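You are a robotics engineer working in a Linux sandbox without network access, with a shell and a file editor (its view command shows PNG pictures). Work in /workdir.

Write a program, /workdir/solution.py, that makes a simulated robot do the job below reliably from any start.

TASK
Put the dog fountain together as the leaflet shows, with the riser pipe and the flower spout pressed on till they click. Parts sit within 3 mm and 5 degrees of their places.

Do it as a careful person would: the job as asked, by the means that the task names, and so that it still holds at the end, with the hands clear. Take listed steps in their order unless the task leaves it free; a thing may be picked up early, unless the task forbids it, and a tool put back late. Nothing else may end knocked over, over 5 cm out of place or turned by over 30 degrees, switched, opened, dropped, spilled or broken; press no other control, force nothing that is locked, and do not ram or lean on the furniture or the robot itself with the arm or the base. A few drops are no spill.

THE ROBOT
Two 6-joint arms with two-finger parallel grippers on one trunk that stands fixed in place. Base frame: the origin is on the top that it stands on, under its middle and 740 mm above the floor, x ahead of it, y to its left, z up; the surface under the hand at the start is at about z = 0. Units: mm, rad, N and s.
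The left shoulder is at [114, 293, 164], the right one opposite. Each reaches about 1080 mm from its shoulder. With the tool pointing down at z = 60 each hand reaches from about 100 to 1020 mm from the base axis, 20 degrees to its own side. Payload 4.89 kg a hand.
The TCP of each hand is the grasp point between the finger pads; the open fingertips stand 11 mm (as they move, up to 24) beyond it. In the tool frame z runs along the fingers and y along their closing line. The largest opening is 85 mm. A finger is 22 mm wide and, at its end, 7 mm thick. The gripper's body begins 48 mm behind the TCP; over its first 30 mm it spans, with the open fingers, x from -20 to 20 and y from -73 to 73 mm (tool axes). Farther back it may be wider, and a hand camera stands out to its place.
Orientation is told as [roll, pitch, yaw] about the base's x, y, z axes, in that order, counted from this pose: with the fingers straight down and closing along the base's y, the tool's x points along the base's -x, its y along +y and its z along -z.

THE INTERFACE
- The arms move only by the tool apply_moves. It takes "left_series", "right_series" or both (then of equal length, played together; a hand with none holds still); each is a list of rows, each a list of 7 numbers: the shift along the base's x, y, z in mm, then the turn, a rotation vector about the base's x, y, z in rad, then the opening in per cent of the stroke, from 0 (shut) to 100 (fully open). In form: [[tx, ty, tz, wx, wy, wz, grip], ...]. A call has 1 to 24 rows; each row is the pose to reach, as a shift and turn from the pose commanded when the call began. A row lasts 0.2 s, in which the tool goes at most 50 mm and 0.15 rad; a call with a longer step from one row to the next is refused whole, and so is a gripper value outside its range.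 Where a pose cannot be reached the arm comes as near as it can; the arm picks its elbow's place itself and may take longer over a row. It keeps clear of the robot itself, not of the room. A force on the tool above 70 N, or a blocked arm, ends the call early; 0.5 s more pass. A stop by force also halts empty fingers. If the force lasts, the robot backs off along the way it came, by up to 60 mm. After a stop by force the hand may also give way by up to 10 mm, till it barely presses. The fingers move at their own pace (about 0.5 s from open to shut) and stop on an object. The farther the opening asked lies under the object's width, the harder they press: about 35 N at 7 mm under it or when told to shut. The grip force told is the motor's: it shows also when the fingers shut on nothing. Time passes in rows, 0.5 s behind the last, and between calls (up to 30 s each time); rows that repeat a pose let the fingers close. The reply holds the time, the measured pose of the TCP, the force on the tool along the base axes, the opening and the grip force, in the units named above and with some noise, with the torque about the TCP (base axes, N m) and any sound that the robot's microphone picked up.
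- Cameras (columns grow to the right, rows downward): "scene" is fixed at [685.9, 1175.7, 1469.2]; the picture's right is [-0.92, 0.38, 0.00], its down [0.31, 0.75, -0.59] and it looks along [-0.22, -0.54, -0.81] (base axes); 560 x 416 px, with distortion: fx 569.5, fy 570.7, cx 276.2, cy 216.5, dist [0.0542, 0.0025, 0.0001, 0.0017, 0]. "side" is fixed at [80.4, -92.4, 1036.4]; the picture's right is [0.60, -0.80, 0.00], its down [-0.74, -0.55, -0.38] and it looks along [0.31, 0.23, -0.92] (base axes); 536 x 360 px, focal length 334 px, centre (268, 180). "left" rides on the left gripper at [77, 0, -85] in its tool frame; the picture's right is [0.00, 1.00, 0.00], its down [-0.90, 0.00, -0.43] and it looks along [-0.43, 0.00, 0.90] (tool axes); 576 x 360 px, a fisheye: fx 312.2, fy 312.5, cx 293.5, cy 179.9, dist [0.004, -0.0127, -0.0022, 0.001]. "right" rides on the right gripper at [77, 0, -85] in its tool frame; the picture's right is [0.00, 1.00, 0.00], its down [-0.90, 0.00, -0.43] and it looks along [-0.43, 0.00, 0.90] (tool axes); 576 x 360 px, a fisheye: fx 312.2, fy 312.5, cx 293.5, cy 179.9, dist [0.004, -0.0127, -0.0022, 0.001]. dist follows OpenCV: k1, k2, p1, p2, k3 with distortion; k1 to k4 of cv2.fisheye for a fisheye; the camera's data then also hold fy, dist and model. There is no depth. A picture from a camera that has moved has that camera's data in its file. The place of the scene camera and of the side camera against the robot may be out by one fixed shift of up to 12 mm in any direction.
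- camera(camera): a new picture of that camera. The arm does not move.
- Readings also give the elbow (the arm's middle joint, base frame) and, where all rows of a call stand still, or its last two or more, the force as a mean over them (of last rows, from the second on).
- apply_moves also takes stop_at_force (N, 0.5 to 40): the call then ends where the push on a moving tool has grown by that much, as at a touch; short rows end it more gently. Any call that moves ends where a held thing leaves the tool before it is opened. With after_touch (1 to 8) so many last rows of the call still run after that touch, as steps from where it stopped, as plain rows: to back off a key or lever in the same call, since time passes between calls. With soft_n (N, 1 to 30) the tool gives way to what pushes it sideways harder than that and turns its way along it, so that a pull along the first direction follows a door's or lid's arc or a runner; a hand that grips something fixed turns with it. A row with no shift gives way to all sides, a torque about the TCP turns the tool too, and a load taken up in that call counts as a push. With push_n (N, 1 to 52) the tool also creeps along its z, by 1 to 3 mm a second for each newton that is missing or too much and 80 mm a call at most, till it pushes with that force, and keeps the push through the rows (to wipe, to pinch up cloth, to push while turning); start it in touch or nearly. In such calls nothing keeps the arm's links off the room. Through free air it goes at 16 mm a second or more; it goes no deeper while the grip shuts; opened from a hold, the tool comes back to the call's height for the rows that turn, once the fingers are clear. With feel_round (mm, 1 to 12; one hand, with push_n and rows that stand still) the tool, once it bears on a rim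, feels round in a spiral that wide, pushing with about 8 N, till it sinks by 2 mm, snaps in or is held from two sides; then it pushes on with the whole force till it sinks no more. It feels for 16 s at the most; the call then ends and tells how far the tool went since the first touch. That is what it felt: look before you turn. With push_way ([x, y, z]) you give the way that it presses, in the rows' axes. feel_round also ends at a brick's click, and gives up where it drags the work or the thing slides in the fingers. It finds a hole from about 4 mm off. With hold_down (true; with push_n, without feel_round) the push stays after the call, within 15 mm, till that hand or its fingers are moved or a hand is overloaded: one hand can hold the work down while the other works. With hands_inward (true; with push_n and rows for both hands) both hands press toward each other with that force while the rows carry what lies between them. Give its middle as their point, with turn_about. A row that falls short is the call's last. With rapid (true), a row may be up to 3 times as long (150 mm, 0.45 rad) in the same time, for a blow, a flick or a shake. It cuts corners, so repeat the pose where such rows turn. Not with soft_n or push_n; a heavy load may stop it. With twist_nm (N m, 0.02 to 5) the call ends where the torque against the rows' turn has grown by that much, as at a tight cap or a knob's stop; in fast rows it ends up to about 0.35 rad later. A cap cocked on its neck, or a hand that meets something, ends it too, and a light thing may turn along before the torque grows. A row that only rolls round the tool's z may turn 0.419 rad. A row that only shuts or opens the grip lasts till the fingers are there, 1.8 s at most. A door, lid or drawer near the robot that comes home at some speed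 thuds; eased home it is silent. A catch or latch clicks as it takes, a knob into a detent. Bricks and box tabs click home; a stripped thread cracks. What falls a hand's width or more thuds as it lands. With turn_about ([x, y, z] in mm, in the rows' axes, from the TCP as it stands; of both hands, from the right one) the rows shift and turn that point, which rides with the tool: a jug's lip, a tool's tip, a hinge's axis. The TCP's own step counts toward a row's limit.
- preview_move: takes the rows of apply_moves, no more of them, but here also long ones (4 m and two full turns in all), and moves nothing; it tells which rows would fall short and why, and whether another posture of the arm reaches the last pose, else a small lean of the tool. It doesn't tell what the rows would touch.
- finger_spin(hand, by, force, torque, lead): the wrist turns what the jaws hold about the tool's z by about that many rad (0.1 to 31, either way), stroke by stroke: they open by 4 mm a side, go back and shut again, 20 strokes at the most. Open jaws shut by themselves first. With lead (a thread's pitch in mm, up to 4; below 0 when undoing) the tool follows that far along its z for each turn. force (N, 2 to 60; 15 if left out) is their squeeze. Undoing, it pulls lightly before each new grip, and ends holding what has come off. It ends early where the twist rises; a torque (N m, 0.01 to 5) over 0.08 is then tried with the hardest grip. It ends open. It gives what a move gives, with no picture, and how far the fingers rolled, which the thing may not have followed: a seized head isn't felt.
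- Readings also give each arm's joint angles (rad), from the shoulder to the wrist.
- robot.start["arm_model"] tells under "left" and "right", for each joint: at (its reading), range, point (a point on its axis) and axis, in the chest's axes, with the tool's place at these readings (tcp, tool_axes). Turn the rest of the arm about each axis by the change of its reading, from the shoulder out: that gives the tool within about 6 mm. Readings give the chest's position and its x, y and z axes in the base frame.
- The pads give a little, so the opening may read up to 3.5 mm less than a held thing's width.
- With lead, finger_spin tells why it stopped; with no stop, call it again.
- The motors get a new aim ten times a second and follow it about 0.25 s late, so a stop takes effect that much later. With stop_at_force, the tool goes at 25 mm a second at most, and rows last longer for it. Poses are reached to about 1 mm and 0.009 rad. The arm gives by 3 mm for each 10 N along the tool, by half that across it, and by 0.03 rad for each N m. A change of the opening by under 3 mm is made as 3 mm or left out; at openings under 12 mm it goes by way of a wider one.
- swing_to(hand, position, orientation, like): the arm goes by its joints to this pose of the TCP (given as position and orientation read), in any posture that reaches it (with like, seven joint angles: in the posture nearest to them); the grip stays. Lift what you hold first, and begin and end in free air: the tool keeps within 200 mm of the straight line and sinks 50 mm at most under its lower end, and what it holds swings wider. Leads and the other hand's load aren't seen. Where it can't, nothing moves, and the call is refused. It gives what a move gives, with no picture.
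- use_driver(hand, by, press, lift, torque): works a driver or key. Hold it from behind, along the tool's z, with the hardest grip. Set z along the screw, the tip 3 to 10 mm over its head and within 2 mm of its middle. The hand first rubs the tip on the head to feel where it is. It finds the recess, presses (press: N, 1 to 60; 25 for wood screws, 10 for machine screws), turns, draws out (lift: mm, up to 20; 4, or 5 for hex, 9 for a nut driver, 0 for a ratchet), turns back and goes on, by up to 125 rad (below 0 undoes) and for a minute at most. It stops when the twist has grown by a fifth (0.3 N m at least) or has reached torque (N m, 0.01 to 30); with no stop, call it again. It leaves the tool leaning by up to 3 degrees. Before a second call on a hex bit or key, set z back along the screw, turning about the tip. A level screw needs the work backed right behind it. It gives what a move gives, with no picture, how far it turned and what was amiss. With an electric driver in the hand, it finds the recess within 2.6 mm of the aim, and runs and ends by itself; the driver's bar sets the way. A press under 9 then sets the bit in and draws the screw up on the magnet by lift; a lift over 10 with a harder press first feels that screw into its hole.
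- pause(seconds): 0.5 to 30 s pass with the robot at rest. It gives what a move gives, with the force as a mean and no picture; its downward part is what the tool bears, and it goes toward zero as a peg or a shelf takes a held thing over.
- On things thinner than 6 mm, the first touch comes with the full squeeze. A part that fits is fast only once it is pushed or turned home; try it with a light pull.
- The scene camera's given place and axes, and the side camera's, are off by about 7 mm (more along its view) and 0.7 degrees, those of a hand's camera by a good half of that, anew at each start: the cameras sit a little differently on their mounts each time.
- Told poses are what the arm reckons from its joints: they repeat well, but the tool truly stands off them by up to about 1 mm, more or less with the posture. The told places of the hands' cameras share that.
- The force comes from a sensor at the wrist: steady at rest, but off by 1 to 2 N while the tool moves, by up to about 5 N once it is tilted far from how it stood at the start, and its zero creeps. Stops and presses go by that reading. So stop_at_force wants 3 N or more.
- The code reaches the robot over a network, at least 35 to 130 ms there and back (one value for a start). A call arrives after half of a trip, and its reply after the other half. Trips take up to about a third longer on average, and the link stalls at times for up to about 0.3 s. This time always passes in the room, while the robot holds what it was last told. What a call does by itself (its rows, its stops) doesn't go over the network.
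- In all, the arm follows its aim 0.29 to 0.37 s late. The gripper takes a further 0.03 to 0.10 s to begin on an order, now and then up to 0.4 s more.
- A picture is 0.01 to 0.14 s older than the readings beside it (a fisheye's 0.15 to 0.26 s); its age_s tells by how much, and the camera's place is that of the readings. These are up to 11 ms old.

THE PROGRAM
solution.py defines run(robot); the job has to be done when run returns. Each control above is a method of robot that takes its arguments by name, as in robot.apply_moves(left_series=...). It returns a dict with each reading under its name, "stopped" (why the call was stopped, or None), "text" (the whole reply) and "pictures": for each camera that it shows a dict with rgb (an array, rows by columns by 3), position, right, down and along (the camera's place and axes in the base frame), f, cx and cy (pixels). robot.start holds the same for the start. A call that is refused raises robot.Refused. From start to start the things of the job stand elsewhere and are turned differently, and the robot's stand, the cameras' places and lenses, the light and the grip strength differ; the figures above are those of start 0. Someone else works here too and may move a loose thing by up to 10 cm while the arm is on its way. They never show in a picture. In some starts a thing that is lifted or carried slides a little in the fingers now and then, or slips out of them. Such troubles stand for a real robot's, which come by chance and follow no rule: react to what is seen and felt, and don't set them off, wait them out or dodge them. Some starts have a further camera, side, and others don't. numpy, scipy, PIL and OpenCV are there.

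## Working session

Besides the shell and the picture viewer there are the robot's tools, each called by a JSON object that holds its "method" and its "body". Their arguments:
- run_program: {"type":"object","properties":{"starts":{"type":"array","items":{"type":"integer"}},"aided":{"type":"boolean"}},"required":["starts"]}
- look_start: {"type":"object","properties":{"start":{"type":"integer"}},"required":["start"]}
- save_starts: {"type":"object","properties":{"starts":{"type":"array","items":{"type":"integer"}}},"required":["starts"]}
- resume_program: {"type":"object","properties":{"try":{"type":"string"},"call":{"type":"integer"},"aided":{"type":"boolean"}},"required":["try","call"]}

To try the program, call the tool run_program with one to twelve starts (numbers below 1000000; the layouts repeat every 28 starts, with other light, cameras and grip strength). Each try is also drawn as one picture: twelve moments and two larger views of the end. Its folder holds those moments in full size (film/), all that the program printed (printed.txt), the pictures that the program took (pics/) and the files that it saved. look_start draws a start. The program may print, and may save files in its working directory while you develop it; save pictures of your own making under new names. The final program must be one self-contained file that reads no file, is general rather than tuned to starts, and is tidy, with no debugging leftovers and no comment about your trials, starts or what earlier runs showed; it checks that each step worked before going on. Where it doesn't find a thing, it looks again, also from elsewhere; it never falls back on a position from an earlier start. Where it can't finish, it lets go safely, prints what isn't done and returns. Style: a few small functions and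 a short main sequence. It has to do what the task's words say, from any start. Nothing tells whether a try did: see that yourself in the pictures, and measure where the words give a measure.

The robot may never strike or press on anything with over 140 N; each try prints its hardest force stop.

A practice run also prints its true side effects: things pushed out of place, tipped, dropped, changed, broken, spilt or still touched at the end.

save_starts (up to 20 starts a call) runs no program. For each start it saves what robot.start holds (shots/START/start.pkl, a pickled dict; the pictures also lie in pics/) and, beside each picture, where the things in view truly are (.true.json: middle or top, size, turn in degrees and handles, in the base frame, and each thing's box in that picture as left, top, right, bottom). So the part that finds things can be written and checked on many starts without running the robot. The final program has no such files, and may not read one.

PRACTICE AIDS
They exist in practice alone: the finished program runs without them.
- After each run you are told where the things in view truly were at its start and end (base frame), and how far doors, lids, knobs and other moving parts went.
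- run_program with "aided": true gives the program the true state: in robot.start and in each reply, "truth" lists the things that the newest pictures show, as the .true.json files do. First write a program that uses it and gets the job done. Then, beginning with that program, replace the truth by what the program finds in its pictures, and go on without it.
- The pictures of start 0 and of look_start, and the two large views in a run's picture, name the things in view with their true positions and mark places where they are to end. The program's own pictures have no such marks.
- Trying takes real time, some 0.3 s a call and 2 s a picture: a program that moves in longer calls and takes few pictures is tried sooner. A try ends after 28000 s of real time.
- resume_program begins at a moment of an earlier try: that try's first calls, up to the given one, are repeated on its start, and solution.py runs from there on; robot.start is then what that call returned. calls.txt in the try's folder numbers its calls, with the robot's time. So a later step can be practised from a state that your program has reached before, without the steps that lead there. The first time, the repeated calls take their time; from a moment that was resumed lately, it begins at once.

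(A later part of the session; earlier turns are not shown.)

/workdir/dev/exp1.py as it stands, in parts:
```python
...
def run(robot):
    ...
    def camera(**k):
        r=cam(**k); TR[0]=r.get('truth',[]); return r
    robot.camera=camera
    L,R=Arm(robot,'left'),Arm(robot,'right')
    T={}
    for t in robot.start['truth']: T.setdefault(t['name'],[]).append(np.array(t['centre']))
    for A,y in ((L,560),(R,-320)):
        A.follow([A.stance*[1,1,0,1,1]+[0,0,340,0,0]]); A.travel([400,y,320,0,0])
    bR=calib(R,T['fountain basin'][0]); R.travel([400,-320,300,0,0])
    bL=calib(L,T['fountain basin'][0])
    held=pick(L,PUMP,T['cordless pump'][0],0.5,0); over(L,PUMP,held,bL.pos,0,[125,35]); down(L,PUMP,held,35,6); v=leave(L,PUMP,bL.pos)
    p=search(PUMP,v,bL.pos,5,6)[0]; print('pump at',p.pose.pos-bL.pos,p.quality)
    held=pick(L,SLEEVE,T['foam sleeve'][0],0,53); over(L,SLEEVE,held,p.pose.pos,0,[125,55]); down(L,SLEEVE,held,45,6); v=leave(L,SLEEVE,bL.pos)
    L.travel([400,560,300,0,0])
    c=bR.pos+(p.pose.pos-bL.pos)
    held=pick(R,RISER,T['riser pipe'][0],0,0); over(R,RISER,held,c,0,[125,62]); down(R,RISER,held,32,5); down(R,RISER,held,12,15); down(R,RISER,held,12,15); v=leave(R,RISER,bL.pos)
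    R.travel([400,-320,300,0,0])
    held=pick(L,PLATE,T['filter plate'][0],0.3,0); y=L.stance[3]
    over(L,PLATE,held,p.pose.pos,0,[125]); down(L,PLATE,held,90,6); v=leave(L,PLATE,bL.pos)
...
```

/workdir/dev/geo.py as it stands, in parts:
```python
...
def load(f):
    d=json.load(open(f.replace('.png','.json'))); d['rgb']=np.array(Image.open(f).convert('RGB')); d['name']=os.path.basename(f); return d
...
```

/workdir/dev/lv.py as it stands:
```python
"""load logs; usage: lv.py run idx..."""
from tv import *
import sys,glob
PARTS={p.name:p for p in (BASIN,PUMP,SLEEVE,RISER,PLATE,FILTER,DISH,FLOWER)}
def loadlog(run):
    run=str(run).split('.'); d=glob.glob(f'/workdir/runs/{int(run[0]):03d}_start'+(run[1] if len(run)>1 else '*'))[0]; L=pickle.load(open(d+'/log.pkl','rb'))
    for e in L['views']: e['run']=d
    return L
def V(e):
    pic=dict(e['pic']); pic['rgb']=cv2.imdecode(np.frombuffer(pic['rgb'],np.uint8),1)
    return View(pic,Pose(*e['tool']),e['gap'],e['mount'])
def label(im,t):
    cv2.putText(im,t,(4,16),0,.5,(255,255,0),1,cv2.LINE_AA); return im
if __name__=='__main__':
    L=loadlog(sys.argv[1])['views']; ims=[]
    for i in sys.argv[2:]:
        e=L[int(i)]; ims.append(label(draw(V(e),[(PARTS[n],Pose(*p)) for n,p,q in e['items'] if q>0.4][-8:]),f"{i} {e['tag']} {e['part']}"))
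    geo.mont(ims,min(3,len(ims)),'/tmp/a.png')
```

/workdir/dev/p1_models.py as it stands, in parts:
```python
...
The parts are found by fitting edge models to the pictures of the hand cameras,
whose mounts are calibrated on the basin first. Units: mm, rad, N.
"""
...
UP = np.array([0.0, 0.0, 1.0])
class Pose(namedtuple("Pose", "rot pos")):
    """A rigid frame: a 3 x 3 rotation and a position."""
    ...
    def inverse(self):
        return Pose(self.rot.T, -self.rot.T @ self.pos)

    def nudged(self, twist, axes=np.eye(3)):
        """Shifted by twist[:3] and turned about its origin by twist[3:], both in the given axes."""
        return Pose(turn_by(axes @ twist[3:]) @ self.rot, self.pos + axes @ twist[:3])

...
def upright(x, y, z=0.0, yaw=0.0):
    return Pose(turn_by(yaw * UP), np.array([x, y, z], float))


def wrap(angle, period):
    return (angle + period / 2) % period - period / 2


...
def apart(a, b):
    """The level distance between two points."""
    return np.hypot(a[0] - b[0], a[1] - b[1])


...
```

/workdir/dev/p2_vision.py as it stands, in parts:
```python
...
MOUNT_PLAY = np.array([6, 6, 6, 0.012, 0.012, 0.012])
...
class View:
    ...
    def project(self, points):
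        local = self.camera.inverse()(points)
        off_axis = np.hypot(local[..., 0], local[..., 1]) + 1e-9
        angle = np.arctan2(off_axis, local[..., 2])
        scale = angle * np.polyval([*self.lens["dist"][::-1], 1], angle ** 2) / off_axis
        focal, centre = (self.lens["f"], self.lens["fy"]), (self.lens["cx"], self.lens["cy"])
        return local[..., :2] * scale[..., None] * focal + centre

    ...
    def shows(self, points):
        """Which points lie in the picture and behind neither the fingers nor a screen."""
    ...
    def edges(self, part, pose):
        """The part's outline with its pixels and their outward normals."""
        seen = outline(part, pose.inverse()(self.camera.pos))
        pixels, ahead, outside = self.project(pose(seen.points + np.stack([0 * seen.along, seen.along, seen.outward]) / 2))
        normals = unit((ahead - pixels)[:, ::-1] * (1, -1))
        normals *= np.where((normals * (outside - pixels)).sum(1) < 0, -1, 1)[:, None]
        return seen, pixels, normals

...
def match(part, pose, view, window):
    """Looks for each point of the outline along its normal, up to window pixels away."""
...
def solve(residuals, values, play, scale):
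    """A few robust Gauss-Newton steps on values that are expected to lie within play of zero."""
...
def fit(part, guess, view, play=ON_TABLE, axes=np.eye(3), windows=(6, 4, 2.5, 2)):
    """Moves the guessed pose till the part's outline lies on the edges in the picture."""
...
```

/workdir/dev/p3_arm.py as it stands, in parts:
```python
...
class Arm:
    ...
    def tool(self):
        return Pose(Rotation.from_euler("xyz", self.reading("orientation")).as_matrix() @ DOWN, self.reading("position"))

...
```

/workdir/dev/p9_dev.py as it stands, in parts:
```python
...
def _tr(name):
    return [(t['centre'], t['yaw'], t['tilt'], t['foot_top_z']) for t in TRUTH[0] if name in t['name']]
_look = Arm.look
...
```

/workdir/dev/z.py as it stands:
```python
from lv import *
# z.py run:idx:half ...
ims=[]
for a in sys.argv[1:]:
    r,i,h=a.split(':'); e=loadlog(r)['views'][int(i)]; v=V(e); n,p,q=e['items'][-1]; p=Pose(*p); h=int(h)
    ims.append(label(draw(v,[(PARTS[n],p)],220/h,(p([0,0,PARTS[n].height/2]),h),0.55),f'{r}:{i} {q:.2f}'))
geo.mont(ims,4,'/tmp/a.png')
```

```bash
cd /workdir/dev; sed -n '/===== filter plate/,$p' ../runs/009_start0/printed.txt | head -90| cut -c1-200; sed -n '/===== filter plate/,$p' ../runs/009_start4/printed.txt | head -42| cut -c1-200
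```

```text
===== filter plate
 [115] look 37 pick_up left t=187.6 at [297.6  384.9   99.5   -0.15   0.12] gap 84.8 [([295.0, 385.0, 11.0], -70.0, 0, [0.0, 22.0])]
      search 37 filter plate [([295.3, 384.4], 1.918, 1.0), ([281.9, 379.5], 1.919, 0.45), ([299.6, 395.3], 1.919, 0.42)] 0.2s
 [118] look 38 pick_up left t=192.9 at [297.   384.2   34.3   -0.15   0.12] gap 39.5 [([295.0, 385.0, 11.0], -70.0, 0, [0.0, 22.0])]
      fit filter plate [295.   384.06   0.  ] yaw 1.905 tilt 0.000 q 0.95 in hand [-2.13 -0.27 34.29] 0.119
 [120] look 39 pick_up left t=194.6 at [297.   384.2   34.4   -0.15   0.12] gap 32.0 [([295.0, 384.0, 11.0], -70.0, 0, [0.0, 22.0])]
      fit filter plate [294.78 383.62   0.  ] yaw 1.905 tilt 0.000 q 0.94 in hand [-2.   -0.74 34.41] 0.119
 [123] look 40 sight_fountain left t=198.4 at [301.6  277.7  159.8   -0.     0.12] gap 32.0 [([299.0, 278.0, 136.0], -61.0, 0, [125.0, 148.0])]
      search 40 basin [([298.0, 141.8], -0.0, 1.0), ([298.0, 141.8], -0.0, 1.0), ([298.0, 141.8], -0.0, 1.0)] 0.0s
 [125] look 41 put_in left t=200.5 at [300.1  141.2  149.1   -0.49   0.12] gap 32.0 [([298.0, 143.0, 126.0], -89.0, 0, [114.0, 137.0])]
      fit filter plate [298.05 141.98 114.96] yaw 1.572 tilt 0.005 q 0.95 in hand [-1.83 -0.27 34.16] 0.119
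      fit filter plate [298.02 141.99 114.98] yaw 1.571 tilt 0.006 q 0.95 in hand [-1.79 -0.28 34.15] 0.120
 [127] move t=206.7 {'stop_at_force': 6.0} at [300.2  141.2   79.1   -0.49   0.12] gap 32.0 F [-0.4 -0.3  2.3] ['stopped in row 20 (left hand): touch']
   stopped over the seat by -0.04 off [0.07 0.2 ]
 [131] look 42 put_in left t=211.6 at [300.3  141.   144.    -0.49   0.12] gap 85.2 [([298.0, 142.0, 56.0], -89.0, 0, [45.0, 67.0])]
      fit filter plate [298.97 141.69  44.66] yaw 1.582 tilt 0.010 q 0.82 in hand [-10.3    0.18  98.82] 0.112
   check [ 0.93 -0.11 -0.34] 0.01 0.82
===== carbon filter
 [134] look 43 pick_up left t=214.4 at [482.   180.9   91.4    0.14   0.  ] gap 85.2 [([481.0, 182.0, 9.0], 8.0, 0, [0.0, 17.0]), ([452.0, -31.0, 9.0], 23.0, 0, [0.0, 17.0])]
      search 43 carbon filter [([479.9, 181.2], 0.144, 1.0), ([478.5, 190.5], 0.145, 0.62), ([481.6, 168.9], 0.144, 0.62)] 0.2s
 [137] look 44 pick_up left t=219.7 at [480.2  181.4   26.4    0.15   0.  ] gap 80.5 [([481.0, 182.0, 9.0], 8.0, 0, [0.0, 17.0]), ([452.0, -31.0, 9.0], 23.0, 0, [0.0, 17.0])]
      fit carbon filter [480.11 180.91   0.  ] yaw 0.141 tilt 0.000 q 0.97 in hand [ 0.1  -0.39 26.4 ] 0.002
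 [139] look 45 pick_up left t=221.4 at [480.2  181.4   26.4    0.15   0.  ] gap 66.0 [([481.0, 181.0, 9.0], 8.0, 0, [0.0, 17.0]), ([452.0, -31.0, 9.0], 23.0, 0, [0.0, 17.0])]
      fit carbon filter [480.12 180.38   0.  ] yaw 0.142 tilt 0.000 q 0.99 in hand [ 0.18 -0.92 26.4 ] 0.002
 [142] look 46 sight_fountain left t=226.8 at [297.3  142.1  151.5    1.57   0.01] gap 66.0 [([297.0, 142.0, 133.0], 90.0, 1, [125.0, 142.0]), ([452.0, -31.0, 9.0], 23.0, 0, [0.0, 17.0])]
      search 46 filter plate [([298.5, 141.9], 1.6, 0.72), ([314.0, 135.3], 1.586, 0.45)] 0.3s
 [144] look 47 put_in left t=229.0 at [299.4   90.2   91.1    1.61   0.  ] gap 66.0 [([300.0, 90.0, 73.0], 92.0, 0, [64.0, 82.0]), ([452.0, -31.0, 9.0], 23.0, 0, [0.0, 17.0])]
      fit carbon filter [300.03  89.67  64.25] yaw 1.604 tilt 0.006 q 0.78 in hand [ 0.44 -0.53 26.85] 0.010
      fit carbon filter [299.86  88.93  64.97] yaw 1.606 tilt 0.003 q 0.85 in hand [ 1.18 -0.33 26.14] 0.001
 [146] move t=232.1 {'stop_at_force': 6.0} at [300.1   89.9   81.6    1.61   0.01] gap 66.0 F [-0.2 -0.7  0.9] ['stopped in row 5 (left hand): touch']
   stopped over the seat by 6.75 off [ 0.6 -0.7]
 [149] look 48 sight_fountain left t=235.2 at [297.6  142.   151.3    1.57   0.01] gap 66.0 [([298.0, 142.0, 133.0], 90.0, 1, [124.0, 142.0]), ([452.0, -31.0, 9.0], 23.0, 0, [0.0, 17.0])]
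      search 48 filter plate [([298.3, 142.1], 1.601, 0.71)] 0.3s
 [151] look 49 put_in left t=237.3 at [299.6   90.8   92.     1.61   0.01] gap 66.0 [([300.0, 91.0, 74.0], 92.0, 1, [65.0, 83.0]), ([452.0, -31.0, 9.0], 23.0, 0, [0.0, 17.0])]
      fit carbon filter [300.2   89.69  65.34] yaw 1.604 tilt 0.003 q 0.81 in hand [ 0.81 -0.45 26.67] 0.009
      fit carbon filter [300.18  89.16  65.8 ] yaw 1.606 tilt 0.012 q 0.83 in hand [ 1.35 -0.41 26.22] -0.000
 [153] move t=240.4 {'stop_at_force': 6.0} at [299.7   90.6   81.5    1.61   0.01] gap 66.0 F [-0.1 -0.8  0.7] ['stopped in row 5 (left hand): touch']
   stopped over the seat by 6.83 off [ 0.28 -0.51]
 [156] look 50 sight_fountain left t=243.5 at [298.3  142.5  151.7    1.58   0.01] gap 66.0 [([298.0, 143.0, 134.0], 90.0, 1, [125.0, 143.0]), ([452.0, -31.0, 9.0], 23.0, 0, [0.0, 17.0])]
      search 50 filter plate [([298.2, 142.4], 1.731, 0.59)] 0.3s
      search 50 filter plate [([298.2, 142.4], 1.731, 0.59)] 5.3s
 [157] look 51 sight_fountain left t=243.5 at [298.3  142.5  151.7    1.58   0.01] gap 66.0 [([298.0, 143.0, 134.0], 90.0, 1, [125.0, 143.0]), ([452.0, -31.0, 9.0], 23.0, 0, [0.0, 17.0])]
      search 51 filter plate [([298.1, 142.2], 1.603, 0.73)] 0.3s
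 [159] look 52 put_in left t=251.4 at [299.7   91.7   91.6    1.61   0.01] gap 66.0 [([300.0, 92.0, 74.0], 92.0, 0, [65.0, 82.0]), ([452.0, -31.0, 9.0], 23.0, 0, [0.0, 17.0])]
      fit carbon filter [299.98  90.55  65.21] yaw 1.604 tilt 0.005 q 0.84 in hand [ 0.97 -0.24 26.4 ] 0.007
      fit carbon filter [299.99  90.38  65.34] yaw 1.605 tilt 0.006 q 0.85 in hand [ 1.15 -0.23 26.27] 0.004
 [161] move t=254.5 {'stop_at_force': 6.0} at [299.9   91.4   81.6    1.61   0.01] gap 66.0 F [-0.3 -0.5  0.9] ['stopped in row 5 (left hand): touch']
   stopped over the seat by 7.21 off [0.45 0.07]
 [164] look 53 sight_fountain left t=257.6 at [297.6  143.3  151.4    1.57   0.01] gap 66.0 [([298.0, 143.0, 134.0], 90.0, 0, [125.0, 142.0]), ([452.0, -31.0, 9.0], 23.0, 0, [0.0, 17.0])]
      search 53 filter plate [([298.1, 142.8], 1.732, 0.58)] 0.3s
      search 53 filter plate [([298.1, 142.8], 1.732, 0.58)] 5.2s
 [165] look 54 sight_fountain left t=257.6 at [297.6  143.3  151.4    1.57   0.01] gap 66.0 [([298.0, 143.0, 134.0], 90.0, 0, [125.0, 142.0]), ([452.0, -31.0, 9.0], 23.0, 0, [0.0, 17.0])]
      search 54 filter plate [([298.1, 142.5], 1.732, 0.6)] 0.3s
      search 54 filter plate [([298.1, 142.5], 1.732, 0.6)] 5.3s
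 [167] look 55 sight_fountain left t=270.4 at [297.6  172.9  181.5    1.57   0.01] gap 66.0 [([298.0, 173.0, 164.0], 90.0, 0, [155.0, 173.0]), ([452.0, -31.0, 9.0], 23.0, 0, [0.0, 17.0])]
      search 55 filter plate [([298.9, 141.7], 1.584, 0.66), ([306.5, 132.0], 1.584, 0.5), ([277.1, 141.3], 1.585, 0.43)] 0.3s
 [169] look 56 put_in left t=273.0 at [299.4   90.3   91.6    1.59   0.01] gap 66.0 [([299.0, 90.0, 73.0], 91.0, 0, [65.0, 82.0]), ([452.0, -31.0, 9.0], 23.0, 0, [0.0, 17.0])]
      fit carbon filter [299.75  89.03  65.23] yaw 1.587 tilt 0.003 q 0.84 in hand [ 1.1  -0.2  26.38] 0.004
      fit carbon filter [299.75  88.9   65.34] yaw 1.587 tilt 0.006 q 0.84 in hand [ 1.22 -0.19 26.27] 0.001
 [171] move t=276.5 {'stop_at_force': 6.0} at [299.3   90.7   74.6    1.59   0.01] gap 66.0 F [ 0.9 -0.5  0.8] ['stopped in row 7 (left hand): touch']
   stopped over the seat by 0.23 off [-0.03 -0.15]
 [175] look 57 put_in left t=281.2 at [298.9   90.9  139.2    1.59   0.01] gap 84.8 [([299.0, 91.0, 57.0], 91.0, 0, [48.0, 65.0]), ([452.0, -31.0, 9.0], 23.0, 0, [0.0, 17.0])]
      fit carbon filter [299.83  90.63  47.44] yaw 1.587 tilt 0.029 q 0.78 in hand [-0.35 -0.46 91.76] 0.036
   check [ 0.27  0.97 -0.56] 0.029 0.78
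===== carbon filter
 [179] look 58 pick_up right t=289.0 at [450.9 -33.6  91.    0.4   0. ] gap 84.8 [([299.0, 91.0, 57.0], 91.0, 0, [48.0, 65.0]), ([452.0, -31.0, 9.0], 23.0, 0, [0.0, 17.0])]
      search 58 carbon filter [([452.9, -31.3], 0.393, 1.0), ([459.3, -47.0], 0.389, 0.61), ([470.1, -38.3], 1.966, 0.44)] 0.2s
 [182] look 59 pick_up right t=294.2 at [453.3 -31.2  26.6   0.4   0. ] gap 80.0 [([299.0, 91.0, 57.0], 91.0, 0, [48.0, 65.0]), ([452.0, -31.0, 9.0], 23.0, 0, [0.0, 17.0])]
      fit carbon filter [452.49 -31.38   0.  ] yaw 0.395 tilt 0.000 q 0.94 in hand [ 0.76  0.15 26.6 ] 0.002
 [184] look 60 pick_up right t=296.0 at [453.4 -31.1  27.    0.4   0. ] gap 66.0 [([299.0, 91.0, 57.0], 91.0, 0, [48.0, 65.0]), ([452.0, -31.0, 9.0], 23.0, 0, [0.0, 17.0])]
      fit carbon filter [452.83 -31.44   0.  ] yaw 0.397 tilt 0.000 q 0.99 in hand [ 0.66 -0.09 27.  ] 0.000
 [187] look 61 sight_fountain right t=302.2 at [298.2  141.1  151.5   -1.57   0.  ] gap 66.0 [([299.0, 91.0, 57.0], 91.0, 0, [48.0, 65.0]), ([298.0, 142.0, 133.0], -90.0, 0, [125.0, 142.0])]
      search 61 filter plate [([299.4, 142.0], 1.569, 0.61)] 0.3s
 [189] look 62 put_in right t=304.4 at [299.5  193.6   92.1   -1.57   0.  ] gap 66.0 [([299.0, 91.0, 57.0], 91.0, 0, [48.0, 65.0]), ([299.0, 195.0, 74.0], -90.0, 0, [65.0, 82.0])]
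      fit carbon filter [300.57 194.53  64.86] yaw -1.566 tilt 0.003 q 0.86 in hand [ 0.87  1.13 27.24] 0.003
      fit carbon filter [300.52 195.05  65.39] yaw -1.565 tilt 0.008 q 0.83 in hand [ 1.39  1.08 26.71] -0.006
 [191] move t=308.1 {'stop_at_force': 6.0} at [298.4  193.4   74.9   -1.57   0.  ] gap 66.0 F [-0.8  0.   1.4] ['stopped in row 7 (right hand): touch']
   stopped over the seat by -0.34 off [0.02 0.3 ]
 [195] look 63 put_in right t=312.7 at [298.5  193.4  140.2   -1.57   0.  ] gap 84.8 [([299.0, 91.0, 57.0], 91.0, 0, [48.0, 65.0]), ([298.0, 194.0, 57.0], -90.0, 0, [48.0, 65.0])]
      fit carbon filter [299.6  193.94  46.92] yaw -1.569 tilt 0.013 q 0.82 in hand [ 0.35  1.1  93.29] -0.011
   check [ 0.08 -0.1  -1.08] 0.013 0.82
===== drinking dish
 [198] look 64 pick_up right t=317.0 at [299.9  -92.3   95.5    0.01   0.  ] gap 84.8 [([298.0, -91.0, 11.0], -90.0, 0, [0.0, 22.0])]
      search 64 drinking dish [([299.1, -91.1], -0.0, 1.0)] 0.0s
 [201] look 65 pick_up right t=322.1 at [298.6  -90.8   30.     0.01   0.  ] gap 46.0 [([298.0, -91.0, 11.0], -90.0, 0, [0.0, 22.0])]
      fit drinking dish [298.89 -90.91   0.  ] yaw -0.000 tilt 0.000 q 0.91 in hand [-0.29 -0.11 30.  ] 0.000
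 [203] look 66 pick_up right t=323.8 at [298.4  -90.9   30.1    0.01   0.  ] gap 32.0 [([298.0, -91.0, 11.0], -90.0, 0, [0.0, 22.0])]
      fit drinking dish [298.57 -90.83   0.  ] yaw -0.000 tilt 0.000 q 0.89 in hand [-0.17  0.07 30.1 ] 0.000
 [206] look 67 sight_fountain right t=327.7 at [299.4    7.2  154.6    0.01   0.  ] gap 32.0 [([299.0, 7.0, 129.0], -88.0, 0, [117.0, 140.0])]
      search 67 basin [([299.5, 142.8], -0.0, 1.0), ([299.5, 142.8], -0.0, 1.0), ([299.5, 142.8], -0.0, 1.0)] 0.0s
===== filter plate
 [138] look 44 pick_up left t=209.0 at [297.8  384.9   99.6   -0.15   0.12] gap 84.7 [([295.0, 385.0, 11.0], -70.0, 0, [0.0, 22.0])]
      search 44 filter plate [([296.1, 384.0], 1.919, 1.0), ([282.7, 379.0], 1.919, 0.44), ([300.5, 394.3], 1.919, 0.44)] 0.2s
 [141] look 45 pick_up left t=214.8 at [298.4  383.5   34.4   -0.15   0.11] gap 40.1 [([295.0, 385.0, 11.0], -70.0, 0, [0.0, 22.0])]
      fit filter plate [295.5  383.74   0.  ] yaw 1.912 tilt 0.000 q 0.94 in hand [-0.99 -0.12 34.51] 0.113
 [143] look 46 pick_up left t=216.5 at [298.4  383.5   34.4   -0.15   0.11] gap 32.0 [([295.0, 384.0, 11.0], -70.0, 0, [0.0, 22.0])]
      fit filter plate [295.42 382.96   0.  ] yaw 1.912 tilt 0.000 q 0.92 in hand [-1.03 -0.9  34.51] 0.113
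 [146] look 47 sight_fountain left t=220.3 at [288.1  278.8  159.2   -0.     0.11] gap 32.0 [([285.0, 279.0, 136.0], -62.0, 0, [125.0, 147.0])]
      search 47 basin [([284.6, 142.5], -0.0, 0.96), ([284.6, 142.5], -0.0, 0.96), ([284.6, 142.4], -0.0, 0.96)] 0.0s
 [148] look 48 put_in left t=222.3 at [287.   142.3  149.2   -0.49   0.11] gap 32.0 [([284.0, 144.0, 126.0], -89.0, 0, [114.0, 138.0])]
      fit filter plate [284.48 142.77 114.86] yaw 1.570 tilt 0.008 q 0.96 in hand [-1.27 -0.66 34.41] 0.116
      fit filter plate [284.5  142.76 114.85] yaw 1.570 tilt 0.008 q 0.96 in hand [-1.29 -0.66 34.41] 0.116
 [150] move t=228.4 {'stop_at_force': 6.0} at [287.4  142.1   79.3   -0.48   0.11] gap 32.0 F [0.6 1.1 1. ] ['stopped in row 20 (left hand): touch']
   stopped over the seat by -0.03 off [0.12 0.32]
 [154] look 49 put_in left t=233.7 at [287.   142.2  144.6   -0.48   0.11] gap 85.3 [([285.0, 144.0, 56.0], -89.0, 0, [45.0, 67.0])]
      fit filter plate [285.63 142.96  44.38] yaw 1.578 tilt 0.014 q 0.77 in hand [-9.25  0.23 99.81] 0.098
   check [ 1.06  0.49 -0.62] 0.014 0.77
===== carbon filter
 [157] look 50 pick_up left t=236.8 at [454.8  328.3   91.3    0.11  -0.01] gap 85.3 [([452.0, 325.0, 9.0], 10.0, 0, [0.0, 17.0]), ([446.0, 83.0, 9.0], -18.0, 0, [0.0, 17.0])]
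      search 50 carbon filter [([451.7, 324.2], 0.167, 1.0), ([448.8, 340.9], 0.17, 0.53), ([436.7, 334.8], 1.738, 0.48)] 0.2s
 [160] look 51 pick_up left t=242.0 at [452.4  324.3   26.5    0.16  -0.01] gap 79.9 [([452.0, 325.0, 9.0], 10.0, 0, [0.0, 17.0]), ([446.0, 83.0, 9.0], -18.0, 0, [0.0, 17.0])]
      fit carbon filter [452.07 323.76   0.  ] yaw 0.166 tilt 0.000 q 0.95 in hand [ 0.6  -0.48 26.5 ] -0.007
 [162] look 52 pick_up left t=243.6 at [452.5  324.3   26.4    0.16  -0.01] gap 66.0 [([452.0, 324.0, 9.0], 9.0, 0, [0.0, 17.0]), ([446.0, 83.0, 9.0], -18.0, 0, [0.0, 17.0])]
      fit carbon filter [452.36 322.87   0.  ] yaw 0.157 tilt 0.000 q 0.96 in hand [ 0.61 -1.39 26.4 ] -0.009
 [165] look 53 sight_fountain left t=249.0 at [283.4  143.2  151.3    1.57  -0.02] gap 66.0 [([284.0, 143.0, 133.0], 90.0, 0, [125.0, 142.0]), ([446.0, 83.0, 9.0], -18.0, 0, [0.0, 17.0])]
      search 53 filter plate [([284.9, 143.3], 1.6, 0.69)] 0.3s
 [167] look 54 put_in left t=251.2 at [285.5   91.4   91.5    1.61  -0.01] gap 66.0 [([286.0, 91.0, 73.0], 92.0, 0, [65.0, 82.0]), ([446.0, 83.0, 9.0], -18.0, 0, [0.0, 17.0])]
      fit carbon filter [286.7   90.96  63.86] yaw 1.602 tilt 0.013 q 0.73 in hand [ 0.87 -1.11 27.63] -0.002
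      fit carbon filter [286.65  89.96  64.81] yaw 1.602 tilt 0.004 q 0.79 in hand [ 1.85 -1.01 26.67] -0.015
 [169] move t=254.2 {'stop_at_force': 6.0} at [285.4   91.5   81.4    1.61  -0.01] gap 66.0 F [0.4 0.7 1. ] ['stopped in row 5 (left hand): touch']
   stopped over the seat by 5.77 off [ 0.11 -0.62]
 [172] look 55 sight_fountain left t=257.3 at [283.3  144.2  152.3    1.57  -0.01] gap 66.0 [([284.0, 144.0, 134.0], 90.0, 0, [126.0, 143.0]), ([446.0, 83.0, 9.0], -18.0, 0, [0.0, 17.0])]
      search 55 filter plate [([284.9, 143.4], 1.729, 0.54), ([295.8, 134.4], 1.533, 0.43)] 0.3s
      search 55 filter plate [([284.9, 143.4], 1.729, 0.54), ([295.8, 134.4], 1.533, 0.43)] 4.7s
 [173] look 56 sight_fountain left t=257.3 at [283.3  144.2  152.3    1.57  -0.01] gap 66.0 [([284.0, 144.0, 134.0], 90.0, 0, [126.0, 143.0]), ([446.0, 83.0, 9.0], -18.0, 0, [0.0, 17.0])]
      search 56 filter plate [([284.8, 143.2], 1.601, 0.68), ([295.6, 134.0], 1.537, 0.43)] 0.3s
 [175] look 57 put_in left t=264.5 at [285.6   91.8   92.4    1.6   -0.01] gap 66.0 [([286.0, 91.0, 75.0], 92.0, 0, [66.0, 83.0]), ([446.0, 83.0, 9.0], -18.0, 0, [0.0, 17.0])]
      fit carbon filter [286.85  91.03  65.29] yaw 1.595 tilt 0.010 q 0.80 in hand [ 1.1  -1.07 27.11] -0.004
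      fit carbon filter [286.84  90.25  66.  ] yaw 1.596 tilt 0.008 q 0.79 in hand [ 1.87 -1.04 26.39] -0.016
 [177] move t=267.5 {'stop_at_force': 6.0} at [285.5   91.8   81.3    1.6   -0.01] gap 66.0 F [0.  0.2 1.1] ['stopped in row 5 (left hand): touch']
   stopped over the seat by 6.19 off [ 0.21 -0.35]
 [180] look 58 sight_fountain left t=270.6 at [283.2  143.8  151.7    1.57  -0.01] gap 66.0 [([284.0, 143.0, 134.0], 90.0, 0, [125.0, 142.0]), ([446.0, 83.0, 9.0], -18.0, 0, [0.0, 17.0])]
```

```bash
cd /workdir/dev; cat > ba3.py <<'EOF'
"""Shared shape offsets per edge, a mount per run and arm, a pose per resting spell."""
from lv import *
from scipy.optimize import least_squares
import scipy.sparse as sp, dataclasses
runs=sys.argv[2:]; GAMMA=float(sys.argv[1])
NAMES={'basin':'fountain basin','pump':'cordless pump'}
obs=[]; poses={}; mounts={}
for r in runs:
    L=loadlog(r)['views']; last={}
    for e in L:
        if e['mount'].any(): last[e['side']]=e['mount']
    for k,e in enumerate(L):
        mk_=(r,e['side']); mounts[mk_]=last[e['side']]; v=V(e); v.mount=mounts[mk_]
        if GAMMA!=1: v.image=cv2.GaussianBlur((np.asarray(v.lens['rgb'],np.float32)/255)**GAMMA,(0,0),0.8)
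        todo=[]
        if e['tag']=='calibrate' and v.tool.pos[2]<250: todo=['basin']
        elif e['tag']=='pick_up': todo=[e['part']]
        elif e['tag']=='put_in' and e['gap']>80: todo=[e['part']]
        for n in todo:
            P=PARTS[n]; ts=[t for t in e['truth'] if t['name']==NAMES.get(n,n)]
            if not ts: continue
            t=min(ts,key=lambda t:apart(t['centre'],v.tool.pos))
            if t['tilt']>0: continue
            g=upright(*t['centre'][:2],t['foot_top_z'][0],np.radians(t['yaw']))
            s=fit(P,g,v)
            if apart(s.pose.pos,g.pos)>3 or s.quality<0.4: continue
            closed=e['tag']=='pick_up' and e['gap']<P.width+3
            key=(mk_,n,tuple(t['centre']),k if closed else -1); poses.setdefault(key,s.pose)
            obs.append(dict(v=v,P=P,key=key,mk=mk_,tag=('closed' if closed else e['tag'])))
print(len(obs),'views',len(poses),'poses')
EK=[(P.name,i) for P in PARTS.values() for i in range(len(P.edges))]
MK=list(mounts); PK=list(poses); ne,nm=2*len(EK),6*len(MK)
x=np.r_[np.zeros(ne),np.concatenate([mounts[k] for k in MK]),np.zeros(3*len(PK))]
def pose_of(o,x): t=x[ne+nm+3*PK.index(o['key']):][:3]; return poses[o['key']].nudged(np.array([t[0],t[1],0,0,0,t[2]*(o['P'].period>0)]))
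def shifted(edge,dr,dz):
    def f(eye):
        p,o,a,c=edge(eye); return p+dr*o+dz*UP,o,a,c
    return f
for it in range(3):
    for o in obs:
        v=o['v']; v.mount=x[ne+6*MK.index(o['mk']):][:6]; pose=pose_of(o,x); pts=[];out=[];pix=[];nor=[];eid=[];o['n']={}
        for i,ed in enumerate(o['P'].edges):
            j=EK.index((o['P'].name,i)); one=dataclasses.replace(o['P'],edges=[shifted(ed,*x[2*j:2*j+2])],solids=[(a-.8,b,c-.8) for a,b,c in o['P'].solids])
            try: seen=v.edges(one,pose)[0]
            except Exception: continue
            if not len(seen.points): continue
            m=match(one,pose,v,2.5); ow=seen.outward[v.shows(pose(seen.points))]; f=m.found; o['n'][j]=len(f)
            pts.append((m.points-x[2*j]*ow-x[2*j+1]*UP)[f]); out.append(ow[f]); pix.append(m.pixels[f]); nor.append(m.normals[f]); eid.append(np.full(f.sum(),j))
        o['d']=[np.concatenate(a) for a in (pts,out,pix,nor,eid)]
    def res1(o,x):
        p,w,u,n,j=o['d']; v=o['v']; v.mount=x[ne+6*MK.index(o['mk']):][:6]
        return ((v.project(pose_of(o,x)(p+x[2*j][:,None]*w+x[2*j+1][:,None]*UP))-u)*n).sum(1)
    for gn in range(5):
        prior=np.r_[np.full(ne,1/0.15),np.tile(1/MOUNT_PLAY*2,len(MK)),np.tile([.01,.01,1],len(PK))]
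        H=np.diag(prior**2); g=prior**2*x; cost=0;N=0
        for o in obs:
            r0=res1(o,x); js=sorted(set(o['d'][4])); idx=[2*j+a for j in js for a in (0,1)]+[ne+6*MK.index(o['mk'])+a for a in range(6)]+[ne+nm+3*PK.index(o['key'])+a for a in range(3)]
            J=[]
            for i in idx: y=x.copy(); y[i]+=1e-5; J.append((res1(o,y)-r0)/1e-5)
            J=np.array(J); w=1/(1+(r0/0.5)**2)/0.5**2
            H[np.ix_(idx,idx)]+=(J*w)@J.T; g[idx]+=(J*w)@r0; cost+=np.log1p((r0/.5)**2).sum(); N+=len(r0)
        x=x-np.linalg.solve(H,g)
    print('cost',cost/N,N)
sd=np.sqrt(np.diag(np.linalg.inv(H)))
for j,k in enumerate(EK):
    line=f'{k[0]:14s}{k[1]} dr {x[2*j]:+.2f} dz {x[2*j+1]:+.2f} (±{sd[2*j]:.2f},{sd[2*j+1]:.2f})'
    for tag in ('calibrate','pick_up','closed','put_in'):
        rs=[res1(o,x)[o['d'][4]==j] for o in obs if o['tag']==tag and j in o['n']]; n=sum(o['n'][j] for o in obs if o['tag']==tag and j in o['n'])
        if n: rs=np.concatenate(rs); line+=f' | {tag} {np.sum(abs(rs)<1.1)/n:.2f} m{np.median(rs):+.2f} s{1.48*np.median(abs(rs-np.median(rs))):.2f}'
    print(line)
M=x[ne:ne+nm].reshape(-1,6)*[1,1,1,1e3,1e3,1e3]; M0=np.array([mounts[k] for k in MK])*[1,1,1,1e3,1e3,1e3]
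print('mean mount',M.mean(0),'\nchange',(M-M0).mean(0),(M-M0).std(0))
EOF
for g in 1 2.2; do python ba3.py $g 9.0 9.1 9.2 9.3 9.4 9.5 2>&1 | grep -v Warn; done
```

```text
170 views 74 poses
cost 0.4511313467387492 21513
cost 0.45200518240456733 21616
cost 0.4490454561322412 21614
basin         0 dr -0.24 dz +0.15 (±0.01,0.04) | calibrate 0.99 m-0.00 s0.36
basin         1 dr -0.04 dz +0.51 (±0.01,0.06) | calibrate 1.00 m+0.01 s0.25
basin         2 dr -0.32 dz -0.66 (±0.01,0.05) | calibrate 0.89 m+0.01 s0.69
pump          0 dr +0.01 dz +0.25 (±0.02,0.08) | pick_up 0.96 m+0.01 s0.27 | closed 0.89 m+0.00 s0.29 | put_in 0.93 m-0.01 s0.23
pump          1 dr -0.11 dz +0.05 (±0.04,0.13) | pick_up 0.83 m+0.05 s0.44 | closed 0.84 m+0.01 s0.32 | put_in 0.03 m-1.45 s1.57
pump          2 dr -0.01 dz +0.00 (±0.03,0.15) | pick_up 0.69 m+0.12 s0.84 | closed 0.49 m-0.28 s0.67 | put_in 0.23 m+1.17 s0.99
foam sleeve   0 dr -0.12 dz +0.08 (±0.02,0.07) | pick_up 1.00 m-0.15 s0.28 | closed 0.90 m+0.40 s0.48 | put_in 1.00 m+0.19 s0.20
foam sleeve   1 dr -0.33 dz -0.24 (±0.04,0.08) | pick_up 1.00 m-0.01 s0.22 | closed 0.99 m+0.05 s0.25 | put_in 1.00 m-0.00 s0.14
foam sleeve   2 dr -0.29 dz -0.36 (±0.04,0.10) | pick_up 1.00 m-0.07 s0.22 | closed 1.00 m+0.08 s0.40 | put_in 0.99 m+0.20 s0.25
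foam sleeve   3 dr -0.22 dz -0.00 (±0.03,0.15) | pick_up 0.94 m-0.20 s0.31 | closed 1.00 m+0.54 s0.22 | put_in 1.00 m+0.12 s0.26
riser pipe    0 dr +0.11 dz -0.47 (±0.01,0.07) | pick_up 0.91 m-0.03 s0.40 | closed 0.61 m+0.11 s1.04 | put_in 1.00 m+0.15 s0.25
riser pipe    1 dr -0.29 dz -0.26 (±0.04,0.09) | pick_up 0.55 m+0.09 s0.48 | closed 0.26 m+0.07 s0.60 | put_in 0.94 m-0.21 s0.34
riser pipe    2 dr -0.12 dz -0.09 (±0.03,0.11) | pick_up 0.94 m+0.04 s0.30 | closed 0.79 m+0.03 s0.34 | put_in 0.87 m-0.20 s0.24
riser pipe    3 dr -0.30 dz +1.08 (±0.04,0.12) | pick_up 0.95 m+0.10 s0.54 | closed 0.86 m+0.07 s0.60 | put_in 0.95 m-0.52 s0.32
riser pipe    4 dr +0.09 dz -0.00 (±0.02,0.15) | pick_up 0.67 m-0.00 s0.40 | put_in 0.96 m-0.10 s0.29
filter plate  0 dr +0.08 dz -0.40 (±0.04,0.07) | pick_up 1.00 m-0.01 s0.23 | closed 1.00 m-0.06 s0.18 | put_in 0.72 m+0.40 s0.25
filter plate  1 dr +0.17 dz -0.60 (±0.02,0.07) | pick_up 0.99 m+0.09 s0.40 | closed 0.94 m+0.06 s0.35 | put_in 0.48 m-0.65 s0.22
filter plate  2 dr -0.14 dz +0.60 (±0.01,0.06) | pick_up 0.95 m+0.00 s0.45 | closed 0.89 m-0.02 s0.43 | put_in 0.99 m+0.06 s0.35
carbon filter 0 dr -0.05 dz -0.15 (±0.02,0.07) | pick_up 1.00 m+0.06 s0.46 | closed 1.00 m-0.02 s0.27 | put_in 1.00 m+0.04 s0.46
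carbon filter 1 dr -0.30 dz +0.15 (±0.03,0.08) | pick_up 0.98 m-0.03 s0.42 | closed 0.97 m+0.03 s0.38 | put_in 0.90 m+0.04 s0.20
carbon filter 2 dr +0.17 dz +0.08 (±0.07,0.12) | pick_up 1.00 m-0.04 s0.16 | closed 1.00 m+0.03 s0.24 | put_in 0.00 m+2.21 s0.05
drinking dish 0 dr -0.19 dz +0.09 (±0.07,0.09) | pick_up 0.93 m-0.02 s0.17 | closed 0.83 m-0.03 s0.15 | put_in 0.87 m+0.09 s0.15
drinking dish 1 dr -0.04 dz -0.06 (±0.05,0.10) | pick_up 1.00 m-0.03 s0.18 | closed 1.00 m+0.03 s0.14 | put_in 1.00 m-0.02 s0.12
drinking dish 2 dr +0.18 dz -0.10 (±0.03,0.09) | pick_up 1.00 m+0.07 s0.24 | closed 1.00 m-0.00 s0.14 | put_in 0.71 m-0.40 s0.42
flower spout  0 dr +0.09 dz -0.12 (±0.02,0.10) | pick_up 0.93 m+0.02 s0.43 | closed 0.80 m-0.20 s0.48 | put_in 1.00 m+0.10 s0.35
flower spout  1 dr +0.08 dz +0.30 (±0.03,0.10) | pick_up 1.00 m+0.05 s0.32 | closed 1.00 m-0.13 s0.20 | put_in 1.00 m+0.21 s0.17
mean mount [-0.324 -0.043  0.697 -3.485  2.963 -1.379] 
change [-0.073  0.513  0.261  1.6    0.307 -0.197] [0.621 0.265 0.042 1.121 2.455 1.359]
  return _methods._mean(a, axis=axis, dtype=dtype,
  ret = ret.dtype.type(ret / rcount)
166 views 73 poses
cost 0.4298974535853041 21067
cost 0.4361173772330339 21246
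cost 0.43281383973872484 21236
basin         0 dr -0.73 dz +0.05 (±0.01,0.04) | calibrate 0.98 m+0.01 s0.33
basin         1 dr -0.12 dz +0.49 (±0.01,0.06) | calibrate 1.00 m+0.01 s0.26
basin         2 dr -0.08 dz +0.47 (±0.01,0.05) | calibrate 0.83 m+0.04 s0.56
pump          0 dr +0.17 dz +0.17 (±0.02,0.08) | pick_up 0.95 m-0.02 s0.29 | closed 0.75 m-0.03 s0.15 | put_in 0.83 m+0.05 s0.48
pump          1 dr +0.00 dz -0.01 (±0.04,0.13) | pick_up 0.84 m+0.00 s0.38 | closed 0.84 m+0.02 s0.29 | put_in 0.00 m+1.88 s0.20
pump          2 dr +0.17 dz -0.00 (±0.03,0.15) | pick_up 0.68 m+0.06 s0.63 | closed 0.39 m+0.01 s0.46 | put_in 0.25 m+1.35 s1.17
foam sleeve   0 dr -0.42 dz +0.26 (±0.02,0.07) | pick_up 1.00 m+0.04 s0.25 | closed 0.80 m+0.17 s0.49 | put_in 1.00 m-0.14 s0.20
foam sleeve   1 dr -0.00 dz -0.16 (±0.04,0.08) | pick_up 1.00 m+0.01 s0.18 | closed 0.96 m+0.08 s0.33 | put_in 1.00 m-0.21 s0.16
foam sleeve   2 dr -0.48 dz -0.41 (±0.04,0.11) | pick_up 0.99 m+0.03 s0.37 | closed 0.96 m-0.00 s0.36 | put_in 0.35 m+0.61 s2.23
foam sleeve   3 dr -0.61 dz -0.00 (±0.03,0.15) | pick_up 0.84 m-0.08 s0.42 | closed 0.96 m+0.34 s0.26 | put_in 0.83 m+0.33 s0.79
riser pipe    0 dr +0.28 dz -0.49 (±0.01,0.07) | pick_up 0.85 m-0.05 s0.35 | closed 0.29 m-0.14 s0.95 | put_in 1.00 m+0.08 s0.09
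riser pipe    1 dr -0.45 dz -0.24 (±0.04,0.09) | pick_up 0.60 m+0.10 s0.35 | closed 0.19 m-0.02 s1.19 | put_in 0.94 m-0.14 s0.26
riser pipe    2 dr -0.29 dz -0.12 (±0.03,0.11) | pick_up 0.96 m+0.04 s0.35 | closed 0.83 m-0.04 s0.17 | put_in 0.92 m-0.05 s0.16
riser pipe    3 dr -0.52 dz +1.02 (±0.04,0.12) | pick_up 0.98 m+0.13 s0.46 | closed 0.93 m-0.11 s0.51 | put_in 1.00 m-0.22 s0.23
riser pipe    4 dr -0.07 dz +0.00 (±0.02,0.15) | pick_up 0.67 m-0.01 s0.39 | closed 0.00 m+nan snan | put_in 1.00 m+0.09 s0.30
filter plate  0 dr -0.11 dz -0.57 (±0.04,0.07) | pick_up 1.00 m+0.01 s0.32 | closed 1.00 m-0.09 s0.17 | put_in 0.69 m+0.33 s0.24
filter plate  1 dr +0.33 dz -0.84 (±0.02,0.07) | pick_up 0.99 m+0.12 s0.38 | closed 0.94 m+0.00 s0.37 | put_in 0.57 m-0.38 s0.39
filter plate  2 dr +0.01 dz +0.44 (±0.01,0.06) | pick_up 0.94 m+0.01 s0.48 | closed 0.88 m+0.02 s0.50 | put_in 0.98 m+0.01 s0.35
carbon filter 0 dr +0.11 dz -0.30 (±0.02,0.07) | pick_up 1.00 m+0.07 s0.40 | closed 0.99 m-0.01 s0.32 | put_in 1.00 m+0.02 s0.29
carbon filter 1 dr -0.48 dz +0.09 (±0.03,0.08) | pick_up 1.00 m+0.02 s0.37 | closed 0.98 m+0.03 s0.35 | put_in 0.96 m-0.11 s0.24
carbon filter 2 dr +0.02 dz +0.04 (±0.07,0.12) | pick_up 1.00 m-0.00 s0.24 | closed 1.00 m+0.01 s0.10 | put_in 0.00 m+nan snan
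drinking dish 0 dr -0.35 dz -0.05 (±0.06,0.09) | pick_up 0.93 m-0.00 s0.14 | closed 0.81 m-0.01 s0.16 | put_in 0.85 m+0.09 s0.15
drinking dish 1 dr -0.28 dz +0.01 (±0.05,0.10) | pick_up 1.00 m+0.02 s0.12 | closed 1.00 m-0.05 s0.09 | put_in 1.00 m+0.05 s0.12
drinking dish 2 dr +0.39 dz -0.16 (±0.03,0.09) | pick_up 1.00 m-0.02 s0.15 | closed 1.00 m-0.04 s0.10 | put_in 0.81 m-0.15 s0.39
flower spout  0 dr -0.23 dz -0.03 (±0.02,0.10) | pick_up 0.92 m+0.09 s0.31 | closed 0.89 m-0.09 s0.56 | put_in 1.00 m-0.09 s0.33
flower spout  1 dr +0.39 dz +0.31 (±0.03,0.10) | pick_up 1.00 m-0.04 s0.21 | closed 1.00 m-0.15 s0.24 | put_in 1.00 m+0.06 s0.18
mean mount [-0.464 -0.136  0.913 -3.638  3.528 -1.125] 
change [-0.213  0.42   0.477  1.447  0.872  0.056] [0.564 0.215 0.108 0.872 2.244 1.328]
```

```bash
cd /workdir/dev; python z.py 9.2:28:60 9.2:29:100 9.2:36:100 9.2:38:100 9.1:20:80 9.5:20:80 9.2:20:80 9.3:24:100 9.0:46:180 9.0:47:130 9.0:73:180 9.0:68:180; cat > slides.py <<'EOF'
from lv import *
NAMES={'pump':'cordless pump'}
import os
for d in sorted(sum([glob.glob(f'/workdir/runs/{int(a):03d}_*') for a in sys.argv[1:]],[])):
    if not os.path.exists(d+'/log.pkl'): continue
    L=pickle.load(open(d+'/log.pkl','rb'))['views']; base=None; out=''
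    for k,e in enumerate(L):
        if not e['part']: continue
        P=PARTS[e['part']]; tool=Pose(*e['tool']); ts=[t for t in e['truth'] if t['name']==NAMES.get(P.name,P.name)]
        if not ts or abs(e['gap']-P.width)>4.5: base=None; continue
        t=min(ts,key=lambda t:np.linalg.norm(np.subtract(t['centre'],tool.pos))); h=tool.inverse()(t['centre'])
        if e['tag']=='pick_up': base=h; t0=t; y0=t['yaw']-np.degrees(tool.yaw); continue
        if base is not None and (np.linalg.norm(h-base)>2.6 or t['tilt']>1):
            print(d[-10:],k,P.name,e['tag'],'shift in tool',(h-base).round(1),'tilt',t['tilt'],'dyaw',round(wrap(t['yaw']-np.degrees(tool.yaw)-y0,360),1),'gap',e['gap']); base=h
EOF
python slides.py 8 9
```

```text
008_start0 21 pump find_seat shift in tool [-0.4 -0.   5.3] tilt 0 dyaw 1.8 gap 39.5
009_start0 28 foam sleeve sight_fountain shift in tool [-0.3  0.4  6.1] tilt 0 dyaw -3.0 gap 53.5
009_start0 67 drinking dish sight_fountain shift in tool [ 0.  -0.1  6.5] tilt 0 dyaw 2.0 gap 32.0
009_start1 21 pump sight_fountain shift in tool [-0.2  0.1  0.6] tilt 8 dyaw 0.5 gap 39.6
009_start1 22 pump put_in shift in tool [ 0.7 -0.5 -0.4] tilt 8 dyaw 0.5 gap 39.6
009_start1 23 pump sight_fountain shift in tool [-0.7 -0.3 -0.4] tilt 8 dyaw 0.5 gap 39.6
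009_start1 24 pump put_in shift in tool [0.3 0.  0.1] tilt 8 dyaw 0.5 gap 39.6
009_start1 25 pump sight_fountain shift in tool [0.3 0.9 0.6] tilt 8 dyaw 0.5 gap 39.6
009_start1 26 pump put_in shift in tool [-0.1 -0.1 -0. ] tilt 8 dyaw 0.5 gap 39.6
009_start3 25 foam sleeve sight_fountain shift in tool [-193.7  377.2  126.9] tilt 0 dyaw 1.0 gap 52.9
009_start3 26 foam sleeve put_in shift in tool [ -0.5   1.1 -64.9] tilt 0 dyaw 1.0 gap 52.9
009_start4 25 foam sleeve sight_fountain shift in tool [ 0.1 -0.4  4.4] tilt 0 dyaw 1.0 gap 53.7
009_start5 21 pump sight_fountain shift in tool [-0.2  0.5  0.6] tilt 6 dyaw 4.6 gap 39.6
009_start5 22 pump put_in shift in tool [-0.6  0.1 -0.6] tilt 6 dyaw 4.6 gap 39.6
009_start5 23 pump sight_fountain shift in tool [1.  0.1 0.1] tilt 3 dyaw 5.1 gap 39.6
009_start5 24 pump put_in shift in tool [-0.2 -0.5 -0.8] tilt 2 dyaw 5.1 gap 39.6
009_start5 25 pump sight_fountain shift in tool [0.7 0.2 1. ] tilt 11 dyaw 5.8 gap 39.6
009_start5 26 pump put_in shift in tool [-0.1 -0.1 -1.1] tilt 11 dyaw 5.7 gap 39.6
```

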